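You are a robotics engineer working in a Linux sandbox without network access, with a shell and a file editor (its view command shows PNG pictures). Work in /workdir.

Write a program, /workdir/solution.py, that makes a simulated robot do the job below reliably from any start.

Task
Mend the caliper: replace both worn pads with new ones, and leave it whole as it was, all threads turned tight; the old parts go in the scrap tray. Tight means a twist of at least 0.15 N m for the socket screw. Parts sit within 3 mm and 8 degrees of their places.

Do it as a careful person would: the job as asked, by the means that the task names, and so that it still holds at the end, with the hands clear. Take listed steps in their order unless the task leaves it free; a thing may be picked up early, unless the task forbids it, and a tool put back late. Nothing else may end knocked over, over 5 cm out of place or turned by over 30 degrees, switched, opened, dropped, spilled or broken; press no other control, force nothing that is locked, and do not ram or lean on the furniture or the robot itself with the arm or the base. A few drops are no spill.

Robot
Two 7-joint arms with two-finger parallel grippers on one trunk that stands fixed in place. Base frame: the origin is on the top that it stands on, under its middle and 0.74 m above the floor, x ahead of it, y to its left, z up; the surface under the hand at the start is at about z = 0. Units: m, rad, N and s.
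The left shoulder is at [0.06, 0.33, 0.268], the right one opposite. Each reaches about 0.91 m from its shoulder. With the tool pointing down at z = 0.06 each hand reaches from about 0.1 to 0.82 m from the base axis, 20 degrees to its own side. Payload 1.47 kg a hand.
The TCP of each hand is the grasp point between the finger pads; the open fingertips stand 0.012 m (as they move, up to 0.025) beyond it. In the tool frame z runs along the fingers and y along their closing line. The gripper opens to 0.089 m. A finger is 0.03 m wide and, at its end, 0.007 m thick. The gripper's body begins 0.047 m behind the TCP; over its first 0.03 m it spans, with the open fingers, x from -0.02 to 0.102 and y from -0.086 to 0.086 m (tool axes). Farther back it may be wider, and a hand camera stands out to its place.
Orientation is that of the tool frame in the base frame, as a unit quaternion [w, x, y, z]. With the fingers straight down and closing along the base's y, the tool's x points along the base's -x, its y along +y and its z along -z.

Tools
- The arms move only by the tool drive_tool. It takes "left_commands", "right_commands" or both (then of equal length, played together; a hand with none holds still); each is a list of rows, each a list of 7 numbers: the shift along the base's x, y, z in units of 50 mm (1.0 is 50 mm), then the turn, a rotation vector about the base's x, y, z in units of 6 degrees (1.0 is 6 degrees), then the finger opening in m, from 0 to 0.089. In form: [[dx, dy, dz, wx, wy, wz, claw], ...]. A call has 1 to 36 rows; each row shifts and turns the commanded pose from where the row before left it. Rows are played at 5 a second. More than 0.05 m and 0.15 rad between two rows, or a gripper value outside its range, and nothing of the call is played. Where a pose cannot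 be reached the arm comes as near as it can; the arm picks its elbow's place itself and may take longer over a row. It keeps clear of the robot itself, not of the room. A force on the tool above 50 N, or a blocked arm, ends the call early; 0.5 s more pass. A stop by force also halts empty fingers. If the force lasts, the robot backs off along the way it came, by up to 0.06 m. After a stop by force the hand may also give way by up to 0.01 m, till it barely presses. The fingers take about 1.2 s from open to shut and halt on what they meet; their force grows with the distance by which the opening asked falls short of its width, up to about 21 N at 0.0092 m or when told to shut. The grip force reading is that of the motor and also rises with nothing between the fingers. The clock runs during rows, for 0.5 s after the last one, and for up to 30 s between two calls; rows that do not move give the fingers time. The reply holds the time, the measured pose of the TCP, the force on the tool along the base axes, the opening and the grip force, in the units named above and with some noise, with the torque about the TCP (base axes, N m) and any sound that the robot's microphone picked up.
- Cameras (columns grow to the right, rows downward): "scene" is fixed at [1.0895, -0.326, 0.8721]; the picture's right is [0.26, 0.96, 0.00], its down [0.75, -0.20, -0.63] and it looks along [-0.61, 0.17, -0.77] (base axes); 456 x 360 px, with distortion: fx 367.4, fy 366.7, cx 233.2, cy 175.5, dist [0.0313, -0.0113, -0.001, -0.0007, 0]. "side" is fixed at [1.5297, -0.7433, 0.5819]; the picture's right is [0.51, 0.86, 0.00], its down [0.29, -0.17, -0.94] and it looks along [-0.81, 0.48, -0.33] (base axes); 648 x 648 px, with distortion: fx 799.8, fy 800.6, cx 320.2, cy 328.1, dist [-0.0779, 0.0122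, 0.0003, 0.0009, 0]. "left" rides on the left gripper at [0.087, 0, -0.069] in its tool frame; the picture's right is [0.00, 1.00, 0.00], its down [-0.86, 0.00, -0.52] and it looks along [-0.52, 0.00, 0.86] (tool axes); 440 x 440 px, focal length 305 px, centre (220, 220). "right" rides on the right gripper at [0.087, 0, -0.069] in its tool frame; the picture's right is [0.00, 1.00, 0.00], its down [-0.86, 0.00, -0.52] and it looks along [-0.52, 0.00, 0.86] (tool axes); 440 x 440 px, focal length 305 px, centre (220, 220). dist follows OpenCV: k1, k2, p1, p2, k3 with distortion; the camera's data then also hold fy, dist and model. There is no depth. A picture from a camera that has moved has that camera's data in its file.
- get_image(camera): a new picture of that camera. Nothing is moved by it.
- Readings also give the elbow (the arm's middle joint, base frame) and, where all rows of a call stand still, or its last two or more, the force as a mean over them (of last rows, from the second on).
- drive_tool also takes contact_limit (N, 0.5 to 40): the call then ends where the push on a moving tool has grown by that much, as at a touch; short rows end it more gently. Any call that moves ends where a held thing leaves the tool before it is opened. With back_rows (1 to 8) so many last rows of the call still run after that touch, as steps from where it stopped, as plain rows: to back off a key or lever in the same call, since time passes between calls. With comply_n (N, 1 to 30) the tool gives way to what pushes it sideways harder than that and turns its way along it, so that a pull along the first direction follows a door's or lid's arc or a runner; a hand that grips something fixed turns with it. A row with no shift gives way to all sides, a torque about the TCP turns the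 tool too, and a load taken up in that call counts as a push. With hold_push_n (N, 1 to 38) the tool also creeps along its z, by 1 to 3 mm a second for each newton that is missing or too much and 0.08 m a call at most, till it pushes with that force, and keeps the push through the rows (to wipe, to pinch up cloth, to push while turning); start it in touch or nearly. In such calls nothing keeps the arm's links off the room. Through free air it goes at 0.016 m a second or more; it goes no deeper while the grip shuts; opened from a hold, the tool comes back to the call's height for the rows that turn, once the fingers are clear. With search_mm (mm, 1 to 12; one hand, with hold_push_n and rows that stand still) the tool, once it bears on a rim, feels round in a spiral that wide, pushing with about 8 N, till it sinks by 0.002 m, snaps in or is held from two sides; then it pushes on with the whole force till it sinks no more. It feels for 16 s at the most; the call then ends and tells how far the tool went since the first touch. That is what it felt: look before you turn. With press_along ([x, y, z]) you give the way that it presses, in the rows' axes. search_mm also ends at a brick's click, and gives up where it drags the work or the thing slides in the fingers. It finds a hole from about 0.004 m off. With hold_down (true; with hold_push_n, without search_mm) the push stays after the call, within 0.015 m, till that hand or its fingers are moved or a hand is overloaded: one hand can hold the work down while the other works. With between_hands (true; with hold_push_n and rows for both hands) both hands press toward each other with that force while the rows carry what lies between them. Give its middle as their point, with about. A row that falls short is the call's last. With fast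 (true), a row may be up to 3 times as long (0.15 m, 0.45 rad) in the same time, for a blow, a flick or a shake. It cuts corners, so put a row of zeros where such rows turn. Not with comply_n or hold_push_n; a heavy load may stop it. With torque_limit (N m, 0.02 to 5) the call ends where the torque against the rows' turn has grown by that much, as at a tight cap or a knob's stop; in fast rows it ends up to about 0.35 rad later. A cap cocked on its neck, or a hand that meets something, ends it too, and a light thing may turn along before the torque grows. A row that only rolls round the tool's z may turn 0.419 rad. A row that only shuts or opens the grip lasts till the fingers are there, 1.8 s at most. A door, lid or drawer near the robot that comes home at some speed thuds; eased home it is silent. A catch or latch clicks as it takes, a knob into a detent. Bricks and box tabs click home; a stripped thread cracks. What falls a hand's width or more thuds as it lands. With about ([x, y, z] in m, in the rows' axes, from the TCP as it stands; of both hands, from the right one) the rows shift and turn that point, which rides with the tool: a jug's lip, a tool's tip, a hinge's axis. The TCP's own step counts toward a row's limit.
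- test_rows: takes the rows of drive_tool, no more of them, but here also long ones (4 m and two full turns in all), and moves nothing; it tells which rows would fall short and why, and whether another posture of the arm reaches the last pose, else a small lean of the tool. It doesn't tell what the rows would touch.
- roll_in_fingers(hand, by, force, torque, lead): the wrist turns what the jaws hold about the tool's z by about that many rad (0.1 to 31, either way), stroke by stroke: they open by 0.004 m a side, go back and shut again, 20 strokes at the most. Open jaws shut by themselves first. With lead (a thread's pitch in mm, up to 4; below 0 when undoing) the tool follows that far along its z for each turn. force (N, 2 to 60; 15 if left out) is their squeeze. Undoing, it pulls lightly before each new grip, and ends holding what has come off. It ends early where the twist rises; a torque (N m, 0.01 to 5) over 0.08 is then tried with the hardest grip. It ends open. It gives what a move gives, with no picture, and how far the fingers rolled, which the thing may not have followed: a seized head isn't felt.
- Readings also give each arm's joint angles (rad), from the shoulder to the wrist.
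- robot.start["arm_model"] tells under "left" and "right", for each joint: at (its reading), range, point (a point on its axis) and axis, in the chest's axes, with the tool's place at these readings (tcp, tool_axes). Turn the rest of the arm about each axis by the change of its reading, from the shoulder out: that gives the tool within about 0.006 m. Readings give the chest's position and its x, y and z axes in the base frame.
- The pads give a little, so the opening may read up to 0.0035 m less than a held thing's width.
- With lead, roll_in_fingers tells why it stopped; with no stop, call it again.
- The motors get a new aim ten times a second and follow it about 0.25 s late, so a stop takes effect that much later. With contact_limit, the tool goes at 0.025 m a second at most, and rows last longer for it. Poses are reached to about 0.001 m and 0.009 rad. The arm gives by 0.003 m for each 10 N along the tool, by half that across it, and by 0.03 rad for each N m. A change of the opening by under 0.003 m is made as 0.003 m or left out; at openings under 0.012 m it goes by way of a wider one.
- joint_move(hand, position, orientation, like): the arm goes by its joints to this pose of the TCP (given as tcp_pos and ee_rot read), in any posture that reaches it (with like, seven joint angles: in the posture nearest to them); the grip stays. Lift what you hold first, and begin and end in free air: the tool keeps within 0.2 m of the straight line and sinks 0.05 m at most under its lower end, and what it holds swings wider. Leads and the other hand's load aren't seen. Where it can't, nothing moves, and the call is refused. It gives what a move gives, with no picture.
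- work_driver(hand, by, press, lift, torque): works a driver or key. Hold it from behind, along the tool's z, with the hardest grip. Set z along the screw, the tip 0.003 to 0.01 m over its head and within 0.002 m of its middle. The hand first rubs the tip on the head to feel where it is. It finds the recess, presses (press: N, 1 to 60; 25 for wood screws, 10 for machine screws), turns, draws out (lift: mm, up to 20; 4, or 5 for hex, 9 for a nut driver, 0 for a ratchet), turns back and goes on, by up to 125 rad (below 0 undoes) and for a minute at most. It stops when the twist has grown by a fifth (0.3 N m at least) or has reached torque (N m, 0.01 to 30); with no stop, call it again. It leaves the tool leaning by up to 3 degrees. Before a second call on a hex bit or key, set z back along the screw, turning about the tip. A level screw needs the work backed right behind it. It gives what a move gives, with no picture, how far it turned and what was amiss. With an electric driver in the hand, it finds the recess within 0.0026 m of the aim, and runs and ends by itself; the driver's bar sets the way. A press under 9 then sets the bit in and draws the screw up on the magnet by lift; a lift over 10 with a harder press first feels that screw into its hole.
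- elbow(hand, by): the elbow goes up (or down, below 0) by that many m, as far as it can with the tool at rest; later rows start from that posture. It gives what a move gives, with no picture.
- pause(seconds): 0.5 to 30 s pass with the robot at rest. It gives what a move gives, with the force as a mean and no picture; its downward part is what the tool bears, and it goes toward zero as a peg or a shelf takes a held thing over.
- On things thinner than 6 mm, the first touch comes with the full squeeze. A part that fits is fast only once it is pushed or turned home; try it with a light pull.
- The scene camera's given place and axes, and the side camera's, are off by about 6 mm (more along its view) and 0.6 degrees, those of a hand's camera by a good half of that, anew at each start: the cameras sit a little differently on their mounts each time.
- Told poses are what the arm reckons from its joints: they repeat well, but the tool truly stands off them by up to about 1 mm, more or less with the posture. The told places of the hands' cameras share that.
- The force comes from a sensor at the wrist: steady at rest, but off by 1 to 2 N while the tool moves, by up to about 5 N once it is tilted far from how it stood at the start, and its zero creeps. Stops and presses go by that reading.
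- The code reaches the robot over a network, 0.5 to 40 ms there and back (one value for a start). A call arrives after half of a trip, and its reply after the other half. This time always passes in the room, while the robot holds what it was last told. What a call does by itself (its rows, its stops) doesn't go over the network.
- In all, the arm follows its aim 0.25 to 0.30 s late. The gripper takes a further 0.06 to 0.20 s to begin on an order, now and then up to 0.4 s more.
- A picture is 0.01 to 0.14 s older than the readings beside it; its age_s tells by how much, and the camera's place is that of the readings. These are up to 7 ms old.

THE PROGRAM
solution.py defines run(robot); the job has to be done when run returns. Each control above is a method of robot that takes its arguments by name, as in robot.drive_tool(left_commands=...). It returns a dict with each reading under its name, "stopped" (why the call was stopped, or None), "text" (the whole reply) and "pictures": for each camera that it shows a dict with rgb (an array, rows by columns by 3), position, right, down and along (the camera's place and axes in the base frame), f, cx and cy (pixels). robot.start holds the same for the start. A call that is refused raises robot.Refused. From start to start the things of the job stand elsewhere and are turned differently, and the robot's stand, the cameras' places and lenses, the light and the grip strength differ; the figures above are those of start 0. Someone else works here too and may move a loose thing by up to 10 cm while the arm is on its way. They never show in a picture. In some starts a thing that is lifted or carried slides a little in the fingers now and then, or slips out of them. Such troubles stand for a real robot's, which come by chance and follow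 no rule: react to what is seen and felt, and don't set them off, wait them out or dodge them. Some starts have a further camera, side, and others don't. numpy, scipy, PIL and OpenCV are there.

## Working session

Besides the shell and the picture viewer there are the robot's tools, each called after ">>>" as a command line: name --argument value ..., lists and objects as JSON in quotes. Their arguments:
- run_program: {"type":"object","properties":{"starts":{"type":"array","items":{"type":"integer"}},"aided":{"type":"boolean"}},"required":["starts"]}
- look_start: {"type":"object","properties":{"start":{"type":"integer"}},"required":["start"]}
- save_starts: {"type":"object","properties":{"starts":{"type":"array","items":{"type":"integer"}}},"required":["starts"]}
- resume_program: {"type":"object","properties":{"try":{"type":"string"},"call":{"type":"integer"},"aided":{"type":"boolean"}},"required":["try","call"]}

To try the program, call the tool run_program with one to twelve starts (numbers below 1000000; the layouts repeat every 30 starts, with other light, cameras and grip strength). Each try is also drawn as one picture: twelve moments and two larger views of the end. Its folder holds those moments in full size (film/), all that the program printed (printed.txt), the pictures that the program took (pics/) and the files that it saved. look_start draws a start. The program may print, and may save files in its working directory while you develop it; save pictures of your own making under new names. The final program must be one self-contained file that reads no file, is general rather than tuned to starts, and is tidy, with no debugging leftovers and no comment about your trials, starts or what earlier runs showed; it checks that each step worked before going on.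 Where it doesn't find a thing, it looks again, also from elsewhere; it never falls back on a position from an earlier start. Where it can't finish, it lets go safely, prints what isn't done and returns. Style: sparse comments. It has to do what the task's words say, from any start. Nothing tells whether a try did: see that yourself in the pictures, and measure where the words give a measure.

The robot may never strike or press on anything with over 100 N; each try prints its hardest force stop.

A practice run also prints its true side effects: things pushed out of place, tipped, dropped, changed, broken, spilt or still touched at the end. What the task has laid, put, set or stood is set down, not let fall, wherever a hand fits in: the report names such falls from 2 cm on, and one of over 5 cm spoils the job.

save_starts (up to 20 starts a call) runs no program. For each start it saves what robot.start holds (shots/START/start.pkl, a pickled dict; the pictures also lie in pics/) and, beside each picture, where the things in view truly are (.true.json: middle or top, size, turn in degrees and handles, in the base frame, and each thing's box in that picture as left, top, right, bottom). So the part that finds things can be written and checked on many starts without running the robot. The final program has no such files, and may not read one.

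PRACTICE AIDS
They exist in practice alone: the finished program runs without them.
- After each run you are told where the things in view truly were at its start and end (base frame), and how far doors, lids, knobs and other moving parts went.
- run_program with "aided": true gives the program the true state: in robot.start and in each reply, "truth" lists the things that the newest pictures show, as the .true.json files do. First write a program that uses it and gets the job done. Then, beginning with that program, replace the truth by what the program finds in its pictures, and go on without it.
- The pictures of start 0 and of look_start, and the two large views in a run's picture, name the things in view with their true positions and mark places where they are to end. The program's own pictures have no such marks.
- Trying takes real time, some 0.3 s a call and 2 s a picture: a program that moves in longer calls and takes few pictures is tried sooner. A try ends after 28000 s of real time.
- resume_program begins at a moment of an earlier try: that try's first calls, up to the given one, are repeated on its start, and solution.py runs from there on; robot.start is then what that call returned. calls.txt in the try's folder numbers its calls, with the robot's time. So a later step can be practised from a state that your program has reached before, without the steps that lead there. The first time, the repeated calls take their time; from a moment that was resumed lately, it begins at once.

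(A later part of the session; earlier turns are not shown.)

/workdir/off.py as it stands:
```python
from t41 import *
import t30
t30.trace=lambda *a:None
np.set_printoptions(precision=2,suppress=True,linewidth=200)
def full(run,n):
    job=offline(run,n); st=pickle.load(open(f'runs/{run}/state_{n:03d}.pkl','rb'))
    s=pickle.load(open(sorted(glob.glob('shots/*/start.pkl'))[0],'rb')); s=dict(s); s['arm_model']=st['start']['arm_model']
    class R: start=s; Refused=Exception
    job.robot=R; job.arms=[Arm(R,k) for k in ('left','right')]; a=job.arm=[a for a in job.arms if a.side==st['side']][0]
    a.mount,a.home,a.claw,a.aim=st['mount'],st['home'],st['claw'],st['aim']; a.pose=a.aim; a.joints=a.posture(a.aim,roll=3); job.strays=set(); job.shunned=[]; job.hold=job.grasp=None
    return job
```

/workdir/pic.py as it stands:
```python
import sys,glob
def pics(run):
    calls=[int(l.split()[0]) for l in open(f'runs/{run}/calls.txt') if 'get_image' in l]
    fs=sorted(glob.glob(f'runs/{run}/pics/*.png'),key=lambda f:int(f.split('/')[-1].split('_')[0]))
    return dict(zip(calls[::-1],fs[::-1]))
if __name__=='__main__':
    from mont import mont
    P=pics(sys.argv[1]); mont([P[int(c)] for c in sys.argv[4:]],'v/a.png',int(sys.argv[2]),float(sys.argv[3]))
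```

View /workdir/runs/085_start318/film.png

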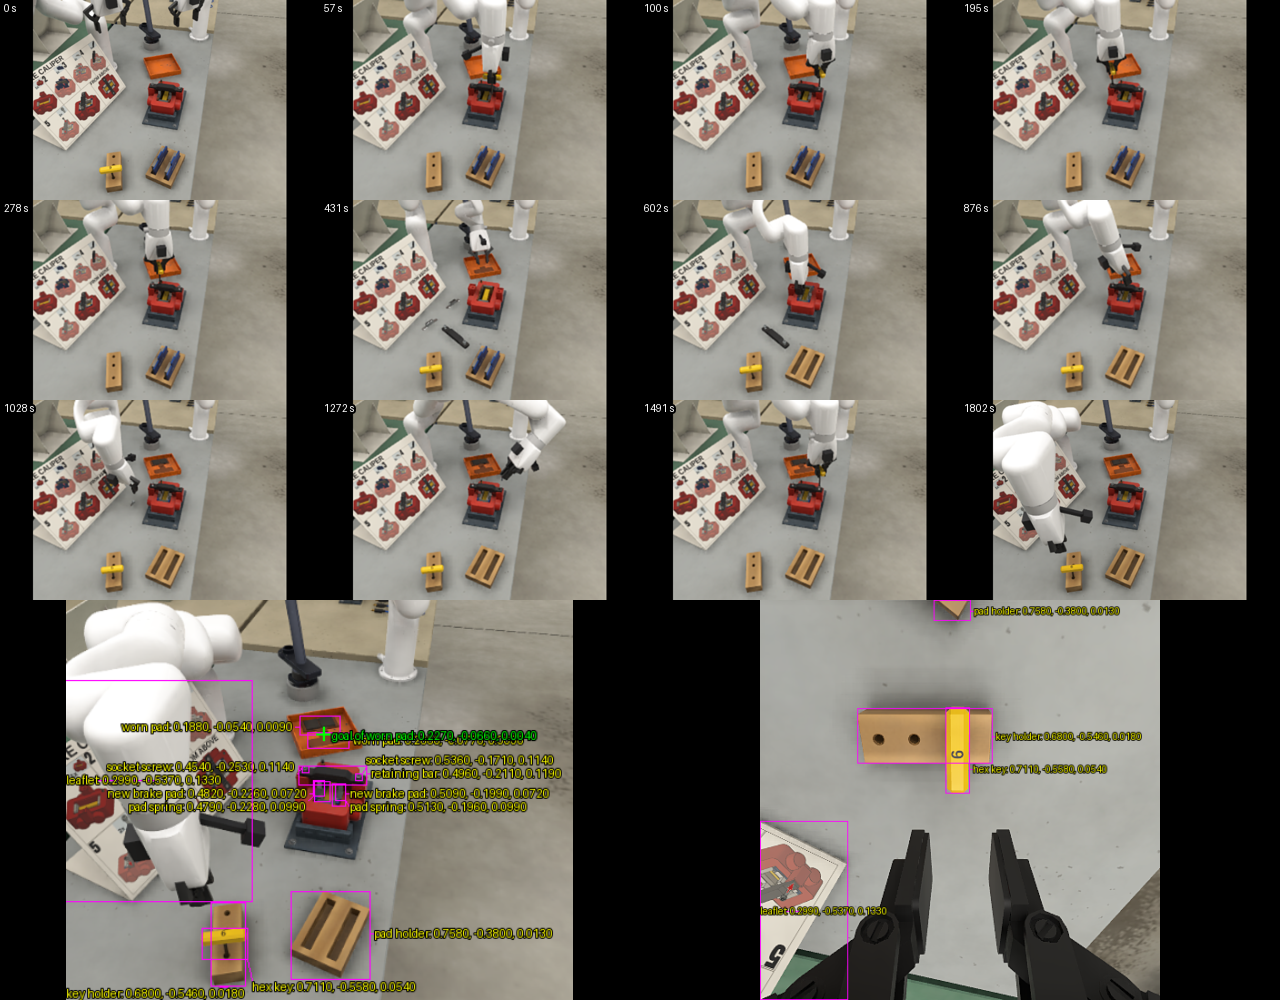

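View /workdir/runs/085_start319/film.png

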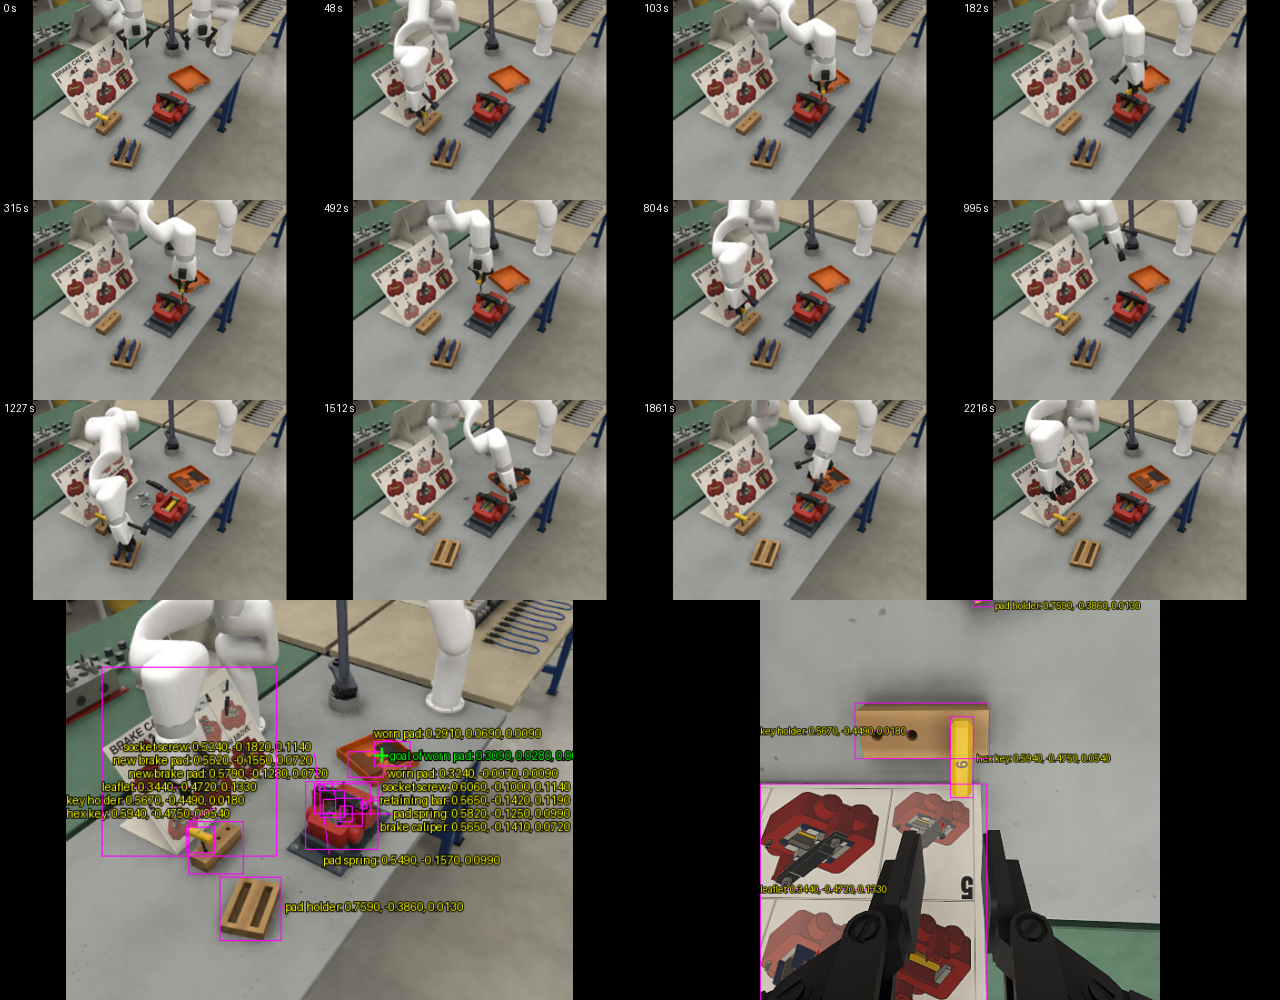

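```bash
cd /workdir && for r in 317 318 319 321; do echo "== $r"; grep get_image runs/085_start$r/calls.txt | awk '$2<1080 {printf "%s@%d ", $1,$2}'; echo; done
```

```text
== 317
6@11 7@11 8@11 10@15 12@18 14@20 16@22 18@25 20@30 22@33 25@39 27@42 38@62 82@164 91@186 126@280 144@324 151@341 155@348 160@354 168@368 179@385 189@401 195@414 204@430 213@446 222@462 228@473 230@476 239@491 245@502 247@505 249@508 257@521 262@531 264@534 266@537 277@556 283@566 286@570 288@573 297@586 303@597 305@600 307@604 315@616 320@626 323@629 325@632 332@644 338@651 341@655 343@658 352@675 358@685 380@739 408@802 418@826 444@891 464@943 467@951 471@958 475@963 478@967 481@973 491@990 508@1023 517@1041 521@1049 
== 318
6@12 7@12 8@12 10@15 12@17 14@19 16@21 18@24 20@28 22@31 25@40 27@43 35@58 70@155 78@176 117@274 127@298 130@305 135@312 144@327 152@342 161@357 171@373 180@389 187@404 196@423 203@436 205@440 213@457 221@471 223@474 225@477 234@491 240@502 242@507 244@510 254@528 259@538 262@540 264@543 276@560 281@570 283@572 285@576 288@578 290@581 299@595 304@604 307@609 309@612 317@624 323@632 326@636 328@639 337@653 346@670 355@687 364@706 371@717 375@722 378@726 387@740 396@755 404@768 412@779 420@792 430@807 432@810 434@815 436@822 438@825 440@830 442@835 444@838 446@843 448@849 450@851 452@856 454@863 456@867 458@870 460@876 462@879 464@882 466@888 468@891 470@894 472@901 474@904 476@908 478@914 480@917 482@920 484@925 486@928 488@931 490@937 492@940 494@943 496@949 498@952 500@955 502@960 504@964 506@967 508@972 510@974 512@978 515@986 517@989 522@996 526@1004 533@1016 535@1019 537@1022 539@1028 541@1030 543@1034 546@1045 548@1048 553@1055 558@1063 560@1064 566@1073 
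== 319
6@12 7@12 8@12 10@14 12@16 14@18 16@21 18@24 20@27 22@30 25@37 27@41 35@56 67@126 93@185 98@196 100@199 102@204 105@219 109@225 111@227 114@244 116@247 121@253 125@260 129@268 134@276 136@279 145@295 160@329 173@356 183@379 199@417 231@496 238@510 241@516 246@521 255@537 257@540 259@545 261@554 263@557 265@560 268@571 276@583 278@584 286@597 288@598 297@611 300@616 302@619 310@635 324@662 333@684 347@712 357@729 362@738 367@743 375@756 378@757 389@773 392@774 402@789 405@792 407@795 416@812 431@840 442@865 457@893 467@911 474@921 479@928 488@941 499@958 501@961 503@966 505@977 507@980 509@984 511@994 513@997 515@1000 517@1009 519@1012 521@1015 524@1032 526@1035 531@1042 534@1048 543@1063 545@1066 547@1069 549@1077 
== 321
6@11 7@11 8@11 10@14 12@16 14@18 16@20 18@23 20@26 22@29 25@36 27@39 38@57 83@172 92@195 129@295 138@314 141@321 146@327 156@344 163@357 176@376 186@391 195@406 197@408 200@417 203@422 211@436 213@438 215@443 217@453 219@455 221@459 224@469 233@485 242@501 244@504 257@525 265@539 268@546 270@549 277@564 284@576 286@578 288@581 296@594 301@603 304@606 306@609 314@622 321@634 323@636 325@639 332@650 337@659 340@663 342@666 351@680 357@687 360@691 362@694 372@712 414@813 422@833 459@929 468@946 473@955 
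```

```bash
cd /workdir && python3 pic.py 085_start318 4 0.8 328 337 346 355 364 371 375 378 387 396 404 412 420 430 432 434 && cp v/a.png v/b.png && python3 pic.py 085_start319 5 0.65 93 98 100 102 105 145 231 238 241 246 255 257 259 286 333 347 357 362 375 389 479 488 499 501 503
```

```text
(no output)
```

View /workdir/v/b.png

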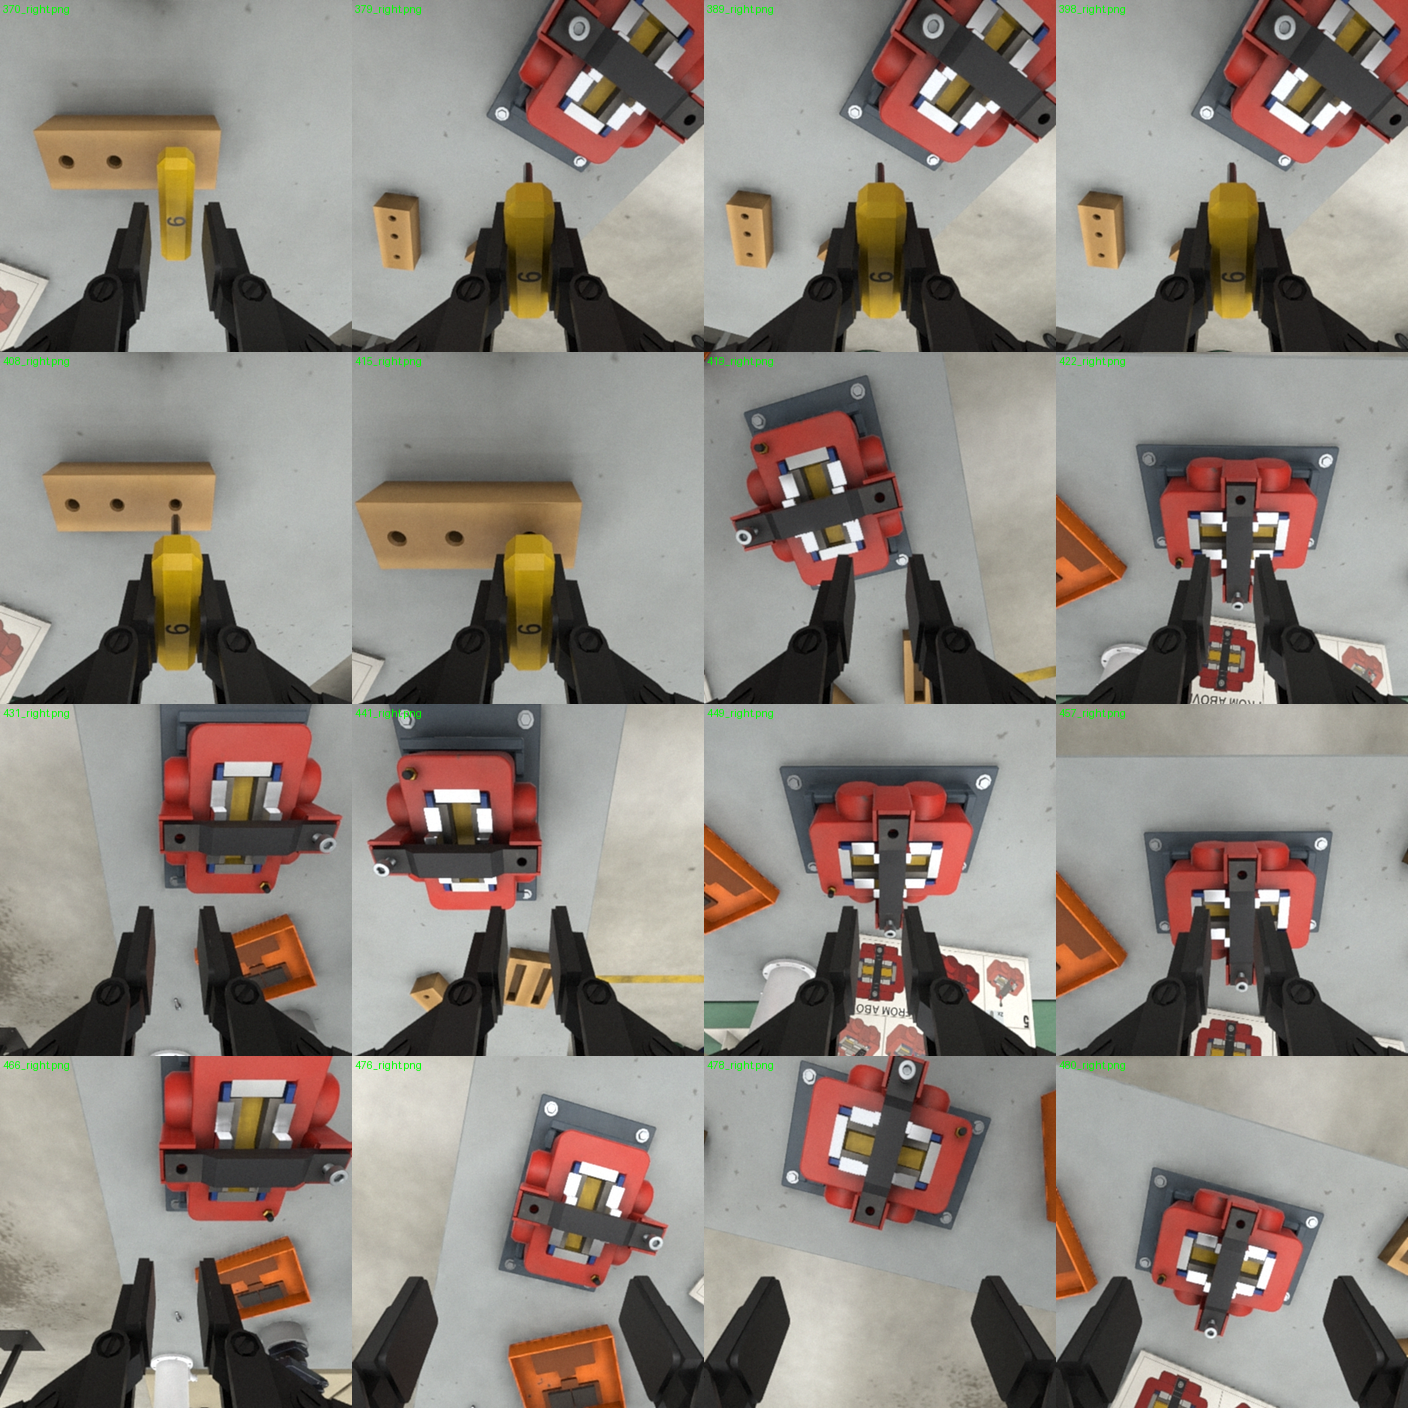

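View /workdir/v/a.png

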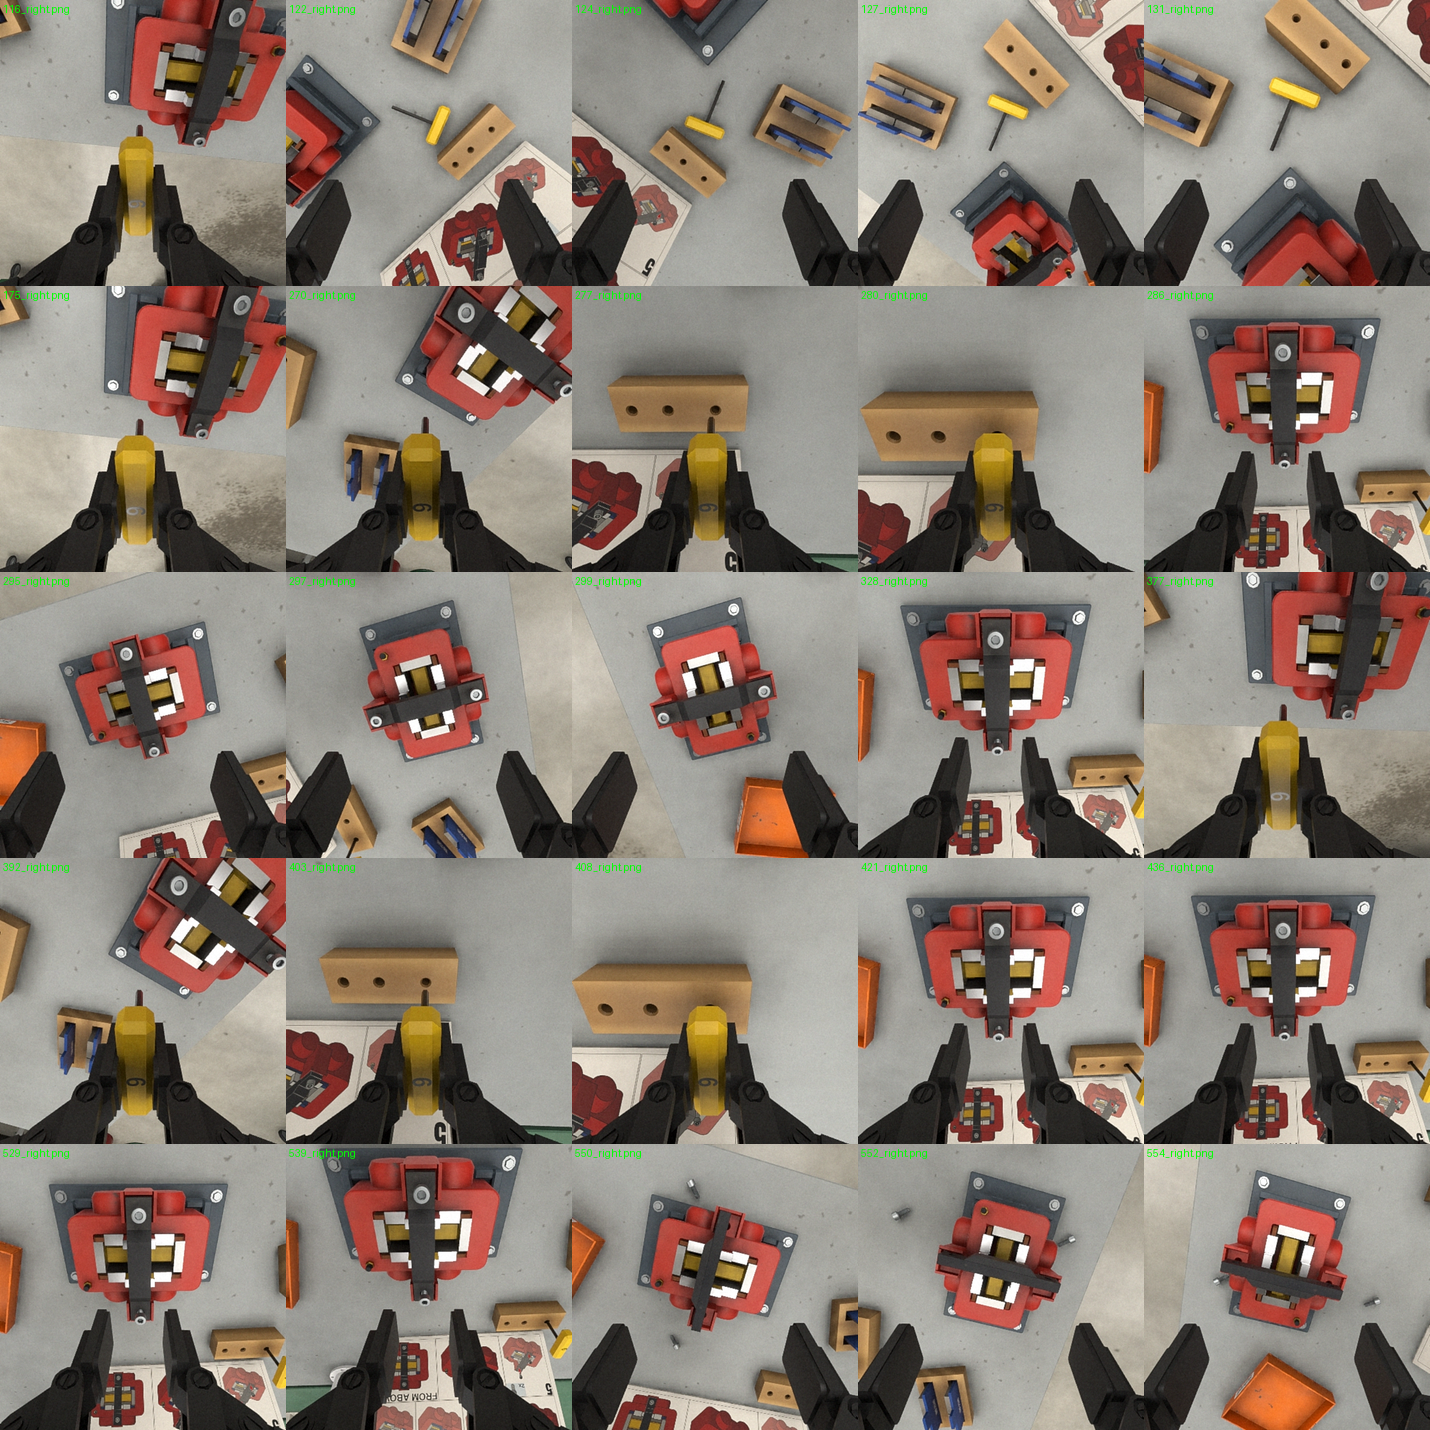

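```bash
cd /workdir && python3 pic.py 085_start318 4 0.8 135 144 152 161 288 290 299 304 307 309 317 323 && sed -n 305,328p runs/085_start318/calls.txt | tr '\n' ';'; cat e4.py devtail.py; ls runs/084_start313 runs/084_start314; cat t77.py
```

```text
305 607.2 s joint_move;306 608.9 s drive_tool;307 609.0 s get_image;308 612.0 s drive_tool;309 612.0 s get_image;310 614.3 s drive_tool;311 615.8 s drive_tool;312 617.8 s drive_tool;313 618.8 s drive_tool;314 622.4 s drive_tool;315 623.5 s joint_move;316 624.4 s drive_tool;317 624.5 s get_image;318 626.3 s drive_tool;319 627.1 s drive_tool;320 629.4 s drive_tool;321 630.6 s drive_tool;322 631.9 s drive_tool;323 632.0 s get_image;324 635.4 s joint_move;325 636.3 s drive_tool;326 636.4 s get_image;327 639.4 s drive_tool;328 639.4 s get_image;def run(robot): dev_run(robot)

# ---- development only
import pickle, base64, traceback, time as _time
np.set_printoptions(precision=4, suppress=True, linewidth=200)
_LAST = {}
def trace(*a):
    out = []
    for x in a:
        if isinstance(x, np.ndarray) and x.shape == (6,): x = np.round(x * 1000, 1)
        if isinstance(x, (float, np.floating)): x = round(float(x), 4)
        if isinstance(x, str) and x.startswith('stopped in row'): x = x[:70].replace('the force on the tool changed by as m', 'TOUCH')
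        out.append(x)
    head = '[%d %.0fs]' % (_LAST.get('n', 0), _LAST.get('t', 0))
    with open('log.txt', 'a') as f: print(head, *out, file=f)
    if str(a[0]) in ('TROUBLE', 'FORCED DROP') and _LAST.get('said') != str(out):
        _LAST['said'] = str(out); print(head, *out)
class Spy:
    def __init__(s, robot, extra=None):
        s._r = robot; s.Refused = robot.Refused; s.start = dict(extra or {}); s.start.update(robot.start)
        if extra: s.start['pictures'] = extra['pictures']
    def __getattr__(s, k):
        f = getattr(s._r, k)
        def g(**kw):
            r = f(**kw); _LAST['n'] = _LAST.get('n', 0) + 1; _LAST['t'] = r.get('t', _LAST.get('t', 0))
            for t in (r.get('truth') or []) if k == 'get_image' else []:
                if 'centre' in t:
                    key = (t['name'], tuple(t['centre']), t.get('yaw'))
                    if key not in _LAST.setdefault('seen', set()):
                        _LAST['seen'].add(key); _LAST['n'] > 16 and trace('     TRUE', t['name'], t['centre'], t.get('yaw'), t.get('size'))
            ex = [l for l in r['text'].split('\n') if l and not l.startswith(('left_', 'right_', 'chest', 't:', 'stops so far', 'hardest press', 'left joints', 'right joints'))]
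            hp = [l for l in r['text'].split('\n') if l.startswith('hardest press')]
            if hp and hp != _LAST.get('hp'): _LAST['hp'] = hp; trace('TROUBLE', 'ARM PRESS', hp[0])
            if ex and k != 'get_image': trace('  <%s>' % k, ' | '.join(ex)[:330].replace('the force on the tool changed by as much as was asked; the commanded pose now lies on the row\'s line, as far along as the tool got', 'TOUCH'))
            return r
        return g
SHAPES = {k: v for k, v in globals().items() if isinstance(v, Shape)}
def save_state(job, tag):
    name = lambda s: next(k for k, v in SHAPES.items() if v is s)
    st = dict(n=_LAST['n'], side=job.arm.side, mount=job.arm.mount, home=job.arm.home, claw=job.arm.claw, aim=job.arm.aim,
              things=[(t.name, name(t.shape), t.pose, t.base and t.base.name) for t in job.things.values()],
              seats={t.name: [(b.name, T) for b, T in t.seats] for t in job.things.values()}, lost=[t.name for t in job.things.values() if t.lost], held=job.held and job.held.name, hold=job.hold, grasp=tuple(getattr(job, 'grasp', ()) or ()), tag=tag,
              start={k: (v if k != 'pictures' else dict.fromkeys(v)) for k, v in job.robot.start.items() if k in ('arm_model', 'pictures')})
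    pickle.dump(st, open('state_%03d.pkl' % _LAST['n'], 'wb')); trace('STATE', tag)
def load_state(cls, robot, blob):
    st = pickle.loads(base64.b64decode(blob)); _LAST['n'] = st['n']
    job = cls(Spy(robot, st['start'])); job.arm = a = [a for a in job.arms if a.side == st['side']][0]
    a.mount, a.home, a.claw, a.aim = st['mount'], st['home'], st['claw'], st['aim']
    for n, s, T, b in st['things']: job.add(n, SHAPES[s], T)
    for n, s, T, b in st['things']: job.things[n].base = b and job.things[b]
    job.held, job.hold = st['held'] and job.things[st['held']], st['hold']
    for t in job.things.values():
        t.seats = [(job.things[b], T) for b, T in st['seats'][t.name]] if 'seats' in st else [(t.base, inv(t.base.pose) @ t.pose)] if t.base else []
    for n in st.get('lost', ()): job.things[n].lost = True
    if len(st['grasp']) == 5: job.grasp = Grip(*st['grasp'])
    return job, st['tag']

def dev_run(robot, stop=99):
    if 'BLOB' in globals():
        job, tag = load_state(Job, robot, BLOB); first = 0 if isinstance(tag, str) else tag
    else:
        job = Job(Spy(robot)); job.attempt(job.prepare); first = 0; save_state(job, 0)
        for t in job.things.values(): trace(t.name, t.pose[:3, 3], np.degrees(yaw_of(t.pose)))
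    try:
        for k, (name, step) in list(enumerate(job.steps()))[first:stop]:
            trace('=====', k, name); _LAST['step'] = k; job.attempt(step); save_state(job, k + 1)
        job.withdraw(); print('ALL DONE')
    except Exception:
        trace(traceback.format_exc()); print(traceback.format_exc()[-300:]); job.arm.view(); job.fixed_views()
runs/084_start313:
calls.txt
film
film.png
pics
printed.txt
solution.py
state_340.pkl

runs/084_start314:
calls.txt
film
film.png
pics
printed.txt
solution.py
state_340.pkl
from off import *
import os
run='084_start313'
if not glob.glob(f'runs/{run}/state_*.pkl'):
    S=sorted(int(x[x.index('state_')+6:-4]) for x in glob.glob('runs/083_start291/state_*.pkl'))
    st=pickle.load(open(f'runs/083_start291/state_{S[-1]:03d}.pkl','rb'))
    st['mount']=np.eye(4); pickle.dump(st,open(f'runs/{run}/state_340.pkl','wb'))
    cs=sorted(pics(run)); P=pics(run)
    views=[getview(run,c,0.089)[0] for c in cs if P[c].split('/')[-1][:3] in ('014','016','018','021')]
    m,T=mount_from(FIRST_LOOKS['caliper'][0],flat(0.283,0.424,rad(45)),views); print(gap_between(np.eye(4),m)*1000,T[:3,3],np.degrees(yaw_of(T)))
    st['mount']=m
    old=dict((n,X) for n,s,X,b in st['things']); print(np.degrees(yaw_of(old['caliper'])))
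    new={'caliper':T,'rack':flat(0.484,0.573,rad(-105)),'tray':flat(0.156,0.123,rad(-143))}
    st['things']=[(n,s,new[n] if n in new else new[b]@inv(old[b])@X if b in new else X,b) for n,s,X,b in st['things']]
    pickle.dump(st,open(f'runs/{run}/state_340.pkl','wb'))
job=full(run,340); job.decoys=[]; job.falls={}
t30.trace=print
part=job.add('screw 1',SCREW,SCREW_SEATS[0],job.things['caliper']); print(part.pose[:3,3]); part.lost=True; part.base=None
np.set_printoptions(precision=3)
for calls,c,span in (((388,390,392),part.pose[:3,3],0.15),((394,396,398),np.array([0.357,0.449,0]),0.084)):
    views=[getview(run,k,0.089)[0] for k in calls]
    g=job.spot(part,c*[1,1,0],span,views); print(g[:2],at(g[2],SCREW.middle),g[2][:3,2])
Image.fromarray(np.hstack([overlay(v,SCREW,g[2],(u-40,w-40,u+40,w+40),5) for v in views for u,w in [np.int32(v.project(at(g[2],SCREW.middle)))]])).save('v/a.png')
part.pose=g[2]; part.lost=False
ps=job.pinches(part); print(len(ps), sorted({(round(p.width,3),round(p.cost,1)) for p in ps})[:20])
gr,P=job.plan(part,sum(job.homes(part).values(),job.stops(part)),ps); print(gr,P)
```

View /workdir/v/a.png

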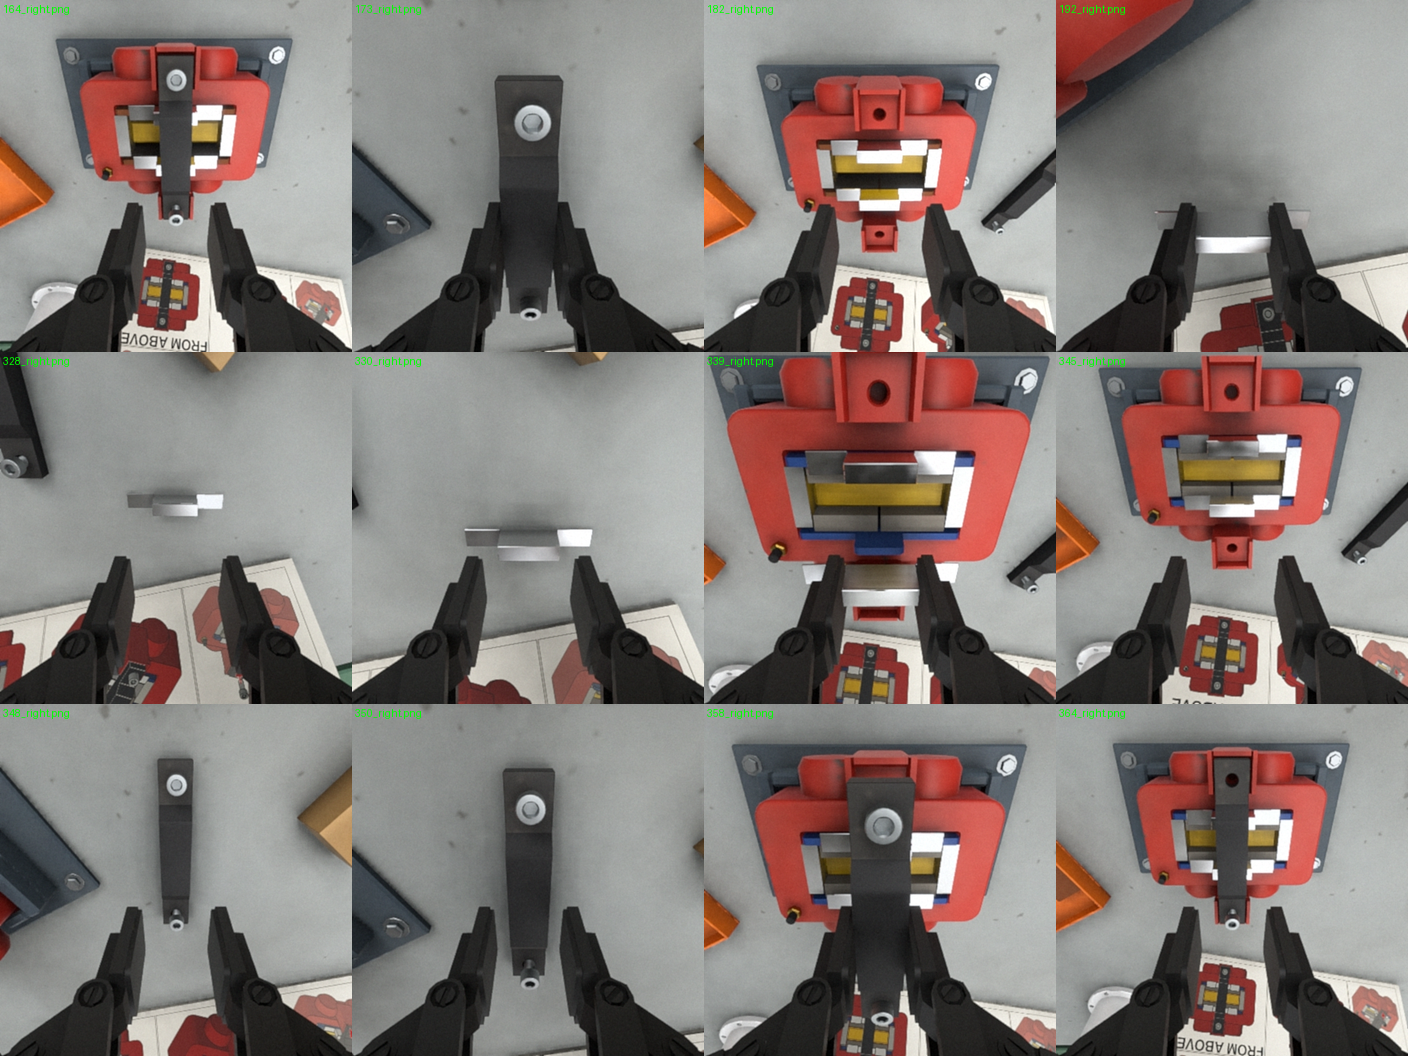

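```bash
cd /workdir && grep -l "briskly" p*.py src_v*/60_handling.py | head; grep -h -B3 -A6 "briskly" $(grep -l briskly p*.py | head -1) | head -40; grep -l "is not in the bar" runs/*/log.txt | tr '\n' ' '; cat src/40_arm.py | sed -n 59,201p; cat > solution.py <<'EOF'
def run(robot):
    print('\n'.join(l for l in robot.start['text'].split('\n') if not l.startswith(('left_','chest'))))
    r=robot.get_image(camera='right')
    for t in r.get('truth') or []:
        if 'screw' in t['name'] or 'bar' in t['name']: print(t)
EOF
```

```text
p19.py
src_v10/60_handling.py
src_v11/60_handling.py
src_v12/60_handling.py
src_v13/60_handling.py
src_v14/60_handling.py
src_v15/60_handling.py
src_v16/60_handling.py
src_v17/60_handling.py
src_v18/60_handling.py
from ed import *
sub('60_handling.py', """        marks = [(entry""", """        if self.held.shape is BAR and target[2, 3] > 0.1:
            # the loose screws tug at the bar as they find their holes, so it passes that height briskly
            arm.move(raised(T, 0.0035))
        marks = [(entry""")
sub('60_handling.py', """            if not base and short < slack:
""", """            if short < slack and (not base or part.shape is BAR):
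""")
sub('80_job.py', "def fit(self, name, seats, entry):", "def fit(self, name, seats, entry, slack=3.5 * MM):")
runs/077_start241/log.txt runs/079_start241/log.txt runs/081_start264/log.txt runs/081_start267/log.txt runs/082_start278/log.txt runs/082_start279/log.txt runs/082_start280/log.txt runs/082_start282/log.txt runs/082_start285/log.txt class Arm:
    """One arm: its readings, its kinematics and its moves."""

    def __init__(self, robot, side):
        self.robot, self.side = robot, side
        model = robot.start['arm_model'][side]
        chest = pose(robot.start['chest position'], np.transpose(robot.start['chest axes']))
        self.zero, self.limits = np.array(model['at']), np.array(model['range'])
        self.points, self.axes = at(chest, model['point']), np.array(model['axis']) @ chest[:3, :3].T
        self.axes /= norm(self.axes, axis=1, keepdims=True)
        self.shoulder = self.points[1]
        self.mount = np.eye(4)
        self.note(robot.start)
        self.home, self.aim, self.claw = self.pose, self.pose, OPEN

    def note(self, reply):
        def reading(name):
            return np.array(reply[f'{self.side}_{name}'], float)

        self.pose = pose(reading('tcp_pos'), Rotation.from_quat(np.roll(reading('ee_rot'), -1)).as_matrix())
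        self.joints, self.opening = reading('joint angles'), float(reading('opening'))
        self.force = reading('mean force' if f'{self.side}_mean force' in reply else 'wrist_force')
        self.moment = reading('moment')
        self.stopped = reply['stopped']
        return reply

    def chain(self, joints):
        """The tool's pose and each joint's point and axis at these angles."""
        T, points, axes = np.eye(4), [], []
        for point, axis, angle in zip(self.points, self.axes, joints - self.zero):
            points.append(T[:3, :3] @ point + T[:3, 3])
            axes.append(T[:3, :3] @ axis)
            R = turn(axis * angle)
            T = T @ pose(point - R @ point, R)
        return T @ self.home, np.array(points), np.array(axes)

    def posture(self, T, seed=None, roll=2.7, pull=0.0):
        """Joint angles for the pose T with room to every limit, or None: those next to seed, or with the elbow up."""
        wrist = at(T, -0.247 * Z) - self.shoulder
        if norm(wrist) > 0.73:
            return None
        if seed is None:
            heading = np.arctan2(wrist[1], wrist[0]) * self.axes[0, 2]
            for bend in (0.8, -0.9):
                seed = np.array([heading, 2 * norm(wrist) - 0.8, 0, 3.4 - 2.8 * norm(wrist), 0, bend, 0])
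                own, _, axes = self.chain(seed)
                seed[6] = yaw_of(inv(own) @ T) * (axes[6] @ own[:3, 2])
                joints = self.posture(T, seed, roll, 0.01)
                if joints is not None:
                    break
            return joints
        joints = np.array(seed, float)
        for _ in range(30):
            own, points, axes = self.chain(joints)
            miss = gap_between(own, T) * [1, 1, 1, 0.3, 0.3, 0.3]
            J = np.vstack([np.cross(axes, own[:3, 3] - points).T, 0.3 * axes.T, pull * np.eye(7)[2]])
            step = np.linalg.solve(J.T @ J + 1e-5 * np.eye(7), J.T @ np.r_[miss, -pull * joints[2]])
            joints += step / max(1, norm(step) / 0.5)
            if norm(step) < 0.0015:
                break
        joints[6] = wrap(joints[6])
        lo, hi = self.limits.T + [[0.06], [-0.06]]
        good = norm(miss) < 0.002 and (joints > lo).all() and (joints < hi).all()
        at_base = norm((points[4] - self.shoulder)[:2]) < 0.125 and points[4, 2] < self.shoulder[2]
        return joints if good and not at_base and abs(joints[6]) < roll and joints[3] > 0.7 else None

    def link_balls(self, joints):
        tool, points, axes = self.chain(joints)
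        wrist, flange = points[4], at(tool, -0.247 * Z)
        root = wrist - axes[4] * (axes[4] @ (wrist - points[3]))
        bracket = self.shoulder - np.sign(self.shoulder[1]) * axes[1] * 0.085
        out = (points[2] - self.shoulder) * 0.42
        way = [bracket, bracket + out, self.shoulder + out, points[2], points[3], root, wrist, flange]
        radii = (0.05, 0.05, 0.051, 0.078, 0.07, 0.058, 0.066)
        return tool, np.array([np.r_[a + (b - a) * k / 4, r] for a, b, r in zip(way, way[1:], radii) for k in range(5)])

    def jump(self, T, joints, splits=3):
        """Goes by the joints to the pose T in the given posture; in two halves if that swings wide or is refused."""
        middle = (self.joints + joints) / 2
        halfway = self.chain(middle)[0]
        if not splits or norm(halfway[:3, 3] - (self.pose + T)[:3, 3] / 2) < 0.17:
            quaternion = np.roll(Rotation.from_matrix(T[:3, :3]).as_quat(), 1)
            with suppress(self.robot.Refused):
                self.note(self.robot.joint_move(hand=self.side, position=T[:3, 3].tolist(),
                                                orientation=quaternion.tolist(), like=list(map(float, joints))))
                self.aim = self.pose if self.stopped else T
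                return
            trace('refused', splits, self.joints, joints)
        if not splits:
            return self.follow([self.chain(between)[0] for between in np.linspace(self.joints, joints, 6)[1:-1]] + [T])
        self.jump(halfway, middle, splits - 1)
        if not self.stopped:
            self.jump(T, joints, splits - 1)

    def follow(self, poses):
        self.play([step for A, B in zip([self.aim] + poses, poses) for step in self.leg(A, B)])

    def play(self, steps, **options):
        """Plays steps, each a pose and an opening. True if nothing stopped them."""
        for first in range(0, len(steps), 36):
            poses, claws = zip(*steps[first:first + 36])
            rows = [(gap_between(A, B) / np.repeat([0.05, rad(6)], 3)).tolist() + [float(claw)]
                    for A, B, claw in zip((self.aim,) + poses, poses, claws)]
            reply = self.note(self.robot.drive_tool(**{f'{self.side}_commands': rows}, **options))
            self.aim, self.claw = poses[-1], claws[-1]
            if self.stopped or 'out of reach' in reply['text']:
                self.aim = self.pose
                return False
        return True

    def leg(self, A, B, step=0.035, claw=None):
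        """Steps on the straight way from A to B."""
        gap = gap_between(A, B)
        count = int(np.ceil(max(norm(gap[:3]) / step, norm(gap[3:]) / 0.14, 1e-6) - 1e-9))
        return [(nudged(A, gap * k / count), self.claw if claw is None else claw) for k in range(1, count + 1)]

    def roll(self, A, angle, step=0.4):
        """Steps that turn A about the upright through its TCP."""
        count = int(np.ceil(abs(angle) / step))
        return [(nudged(A, np.r_[0, 0, 0, 0, 0, angle * k / count]), self.claw) for k in range(1, count + 1)]

    def move(self, T, step=0.035, claw=None, **options):
        return self.play(self.leg(self.aim, T, step, claw), **options)

    def grip(self, claw):
        return self.play([(self.aim, claw)] * 2)

    def rest(self):
        return self.play([(self.aim, self.claw)] * 3)

    def settle(self, T, point, within):
        """Trims the arm's pose until a point that rides with the tool is where T puts it."""
        for _ in range(4):
            miss = at(T, point) - at(self.pose, point)
            if norm(miss[:2]) < within or norm(miss) > 0.006:
                break
            trace('  settle', miss * 1000)
            self.aim = pose(at(self.pose, point) - at(self.aim, point)) @ self.aim
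            self.play([(T, self.claw)] * 2)

    def view(self):
        picture = self.robot.get_image(camera=self.side)['pictures'][self.side]
        return View(picture, self.mount, placed(self.pose, finger_boxes(self.opening)))
```

>>> resume_program --try "085_start318" --call 319 --aided true

```text
start 318: the program ran to its end; ended at 627 s after 1 calls; force stops 0; side effects: cal bar is still touched; picture: runs/086_start318/film.png
truly, at the start (base frame, m): new brake pad middle [0.778, -0.368, 0.04], turned 122.0 degrees; pad spring middle [0.512, -0.195, 0.099], turned 135.0 degrees; new brake pad middle [0.737, -0.394, 0.04], turned 122.0 degrees; pad spring middle [0.478, -0.229, 0.099], turned 135.0 degrees; retaining bar middle [0.495, -0.212, 0.119], turned 135.0 degrees; socket screw middle [0.536, -0.171, 0.114], turned 135.0 degrees; socket screw middle [0.454, -0.253, 0.114], turned 135.0 degrees; worn pad middle [0.511, -0.196, 0.072], turned 135.0 degrees; worn pad middle [0.479, -0.228, 0.072], turned -45.0 degrees; scrap tray top [0.227, -0.066, 0.004], turned 164.0 degrees; brake caliper middle [0.495, -0.212, 0.072], turned 135.0 degrees; leaflet middle [0.299, -0.537, 0.133], turned 121.0 degrees; scrap tray middle [0.227, -0.066, 0.015], turned 164.0 degrees
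truly, at the end (base frame, m): new brake pad middle [0.509, -0.199, 0.072], turned 135.0 degrees; pad spring middle [0.513, -0.196, 0.099], turned 135.0 degrees; new brake pad middle [0.482, -0.226, 0.072], turned -45.0 degrees; pad spring middle [0.479, -0.229, 0.099], turned 135.0 degrees; retaining bar middle [0.495, -0.212, 0.122], turned 135.0 degrees; socket screw middle [0.459, -0.071, 0.06], turned -2.0 degrees; socket screw middle [0.454, -0.253, 0.122], turned 9.0 degrees; worn pad middle [0.266, -0.077, 0.009], turned 74.0 degrees; worn pad middle [0.188, -0.054, 0.009], turned 73.0 degrees; scrap tray top [0.227, -0.066, 0.004], turned 164.0 degrees; brake caliper middle [0.495, -0.212, 0.072], turned 135.0 degrees; scrap tray middle [0.227, -0.066, 0.015], turned 164.0 degrees; pad holder middle [0.758, -0.38, 0.013], turned 122.0 degrees; leaflet middle [0.299, -0.537, 0.133], turned 121.0 degrees; key holder middle [0.68, -0.546, 0.018], turned 157.0 degrees; hex key middle [0.711, -0.559, 0.054], turned 67.0 degrees
t: 627.1
right_tcp_pos: [0.4952, -0.2131, 0.1425]
right_ee_rot: [-0.001, 0.924, 0.383, 0.002]
right_wrist_force: [0.0, -0.7, -2.8]
right_moment: [0.09, 0.0, -0.01]
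right_opening: 0.0239
right_finger_force: 28.6
right_joint angles: [0.059, 0.049, 0.204, 2.248, -0.01, 0.843, -0.515]
right_elbow: [0.125, -0.3159, 0.558]
right joints allow a turn about the tool's z of: [3.491, -2.443]
heard: thud
{'name': 'retaining bar', 'centre': [0.495, -0.212, 0.122], 'size': [0.024, 0.142, 0.02], 'yaw': 135.0, 'tilt': 0, 'foot_top_z': [0.112, 0.132]}
{'name': 'socket screw', 'centre': [0.467, -0.079, 0.053], 'size': [0.013, 0.013, 0.028], 'yaw': -128.0, 'tilt': 100, 'foot_top_z': [0.042, 0.064]}
{'name': 'socket screw', 'centre': [0.454, -0.253, 0.122], 'size': [0.013, 0.013, 0.028], 'yaw': 9.0, 'tilt': 0, 'foot_top_z': [0.108, 0.136]}
```

```bash
cd /workdir && cat > x1.py <<'EOF'
import numpy as np
def run(robot):
    def go(d,n,**o):
        return robot.drive_tool(right_commands=[[d[0]/50/n,d[1]/50/n,d[2]/50/n,0,0,0,0]]*n,**o)
    rng=np.random.default_rng(SEED); cur=np.zeros(2)
    for k in range(N):
        off=rng.uniform(-SPAN,SPAN,2)*(k>0)
        if k: go([*(off-cur),0],1)
        cur=off
        r=go([0,0,-16.5],ROWS)
        heard=[l for l in r['text'].split('\n') if l.startswith('heard')]
        u=go([0,0,16.5],4,contact_limit=12)
        heard+=['up '+l for l in u['text'].split('\n') if l.startswith('heard')]
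        print(k,np.round((np.array(r['right_tcp_pos'][:2])-[0.495,-0.213])*1000,1),r['right_wrist_force'],*heard,*[x[:30] for x in (r['stopped'],u['stopped']) if x])
        if heard or u['stopped']: break
    for t in robot.get_image(camera='right').get('truth') or []:
        if 'screw' in t['name'] or 'bar' in t['name']: print(t['name'],t['centre'],t['tilt'])
EOF
(echo "SEED,N,SPAN,ROWS=1,40,0.8,1"; cat x1.py) > solution.py
```

```text
(no output)
```

>>> resume_program --try "085_start318" --call 318 --aided true

```text
start 318: the program ran to its end; ended at 629 s after 3 calls; force stops 0; side effects: cal bar is still touched; picture: runs/087_start318/film.png
truly, at the start (base frame, m): new brake pad middle [0.778, -0.368, 0.04], turned 122.0 degrees; pad spring middle [0.512, -0.195, 0.099], turned 135.0 degrees; new brake pad middle [0.737, -0.394, 0.04], turned 122.0 degrees; pad spring middle [0.478, -0.229, 0.099], turned 135.0 degrees; retaining bar middle [0.495, -0.212, 0.119], turned 135.0 degrees; socket screw middle [0.536, -0.171, 0.114], turned 135.0 degrees; socket screw middle [0.454, -0.253, 0.114], turned 135.0 degrees; worn pad middle [0.511, -0.196, 0.072], turned 135.0 degrees; worn pad middle [0.479, -0.228, 0.072], turned -45.0 degrees; scrap tray top [0.227, -0.066, 0.004], turned 164.0 degrees; brake caliper middle [0.495, -0.212, 0.072], turned 135.0 degrees; leaflet middle [0.299, -0.537, 0.133], turned 121.0 degrees; scrap tray middle [0.227, -0.066, 0.015], turned 164.0 degrees
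truly, at the end (base frame, m): new brake pad middle [0.509, -0.199, 0.072], turned 135.0 degrees; pad spring middle [0.513, -0.196, 0.099], turned 135.0 degrees; new brake pad middle [0.482, -0.226, 0.072], turned -45.0 degrees; pad spring middle [0.479, -0.229, 0.099], turned 135.0 degrees; retaining bar middle [0.495, -0.212, 0.138], turned 135.0 degrees; socket screw middle [0.24, 0.127, 0.005], turned 118.0 degrees; socket screw middle [0.455, -0.253, 0.133], turned 9.0 degrees; worn pad middle [0.266, -0.077, 0.009], turned 74.0 degrees; worn pad middle [0.188, -0.054, 0.009], turned 73.0 degrees; scrap tray top [0.227, -0.066, 0.004], turned 164.0 degrees; brake caliper middle [0.495, -0.212, 0.072], turned 135.0 degrees; scrap tray middle [0.227, -0.066, 0.015], turned 164.0 degrees; pad holder middle [0.758, -0.38, 0.013], turned 122.0 degrees; leaflet middle [0.299, -0.537, 0.133], turned 121.0 degrees; key holder middle [0.68, -0.546, 0.018], turned 157.0 degrees; hex key middle [0.711, -0.559, 0.054], turned 67.0 degrees
0 [0.2 0.1] [0.0, -0.7, -2.8] heard: thud
retaining bar [0.495, -0.212, 0.138] 1
socket screw [0.24, 0.127, 0.005] 80
socket screw [0.455, -0.253, 0.133] 1
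```

```bash
cd /workdir && (echo "SEED,N,SPAN,ROWS=1,40,0.8,8"; cat x1.py) > solution.py
```

```text
(no output)
```

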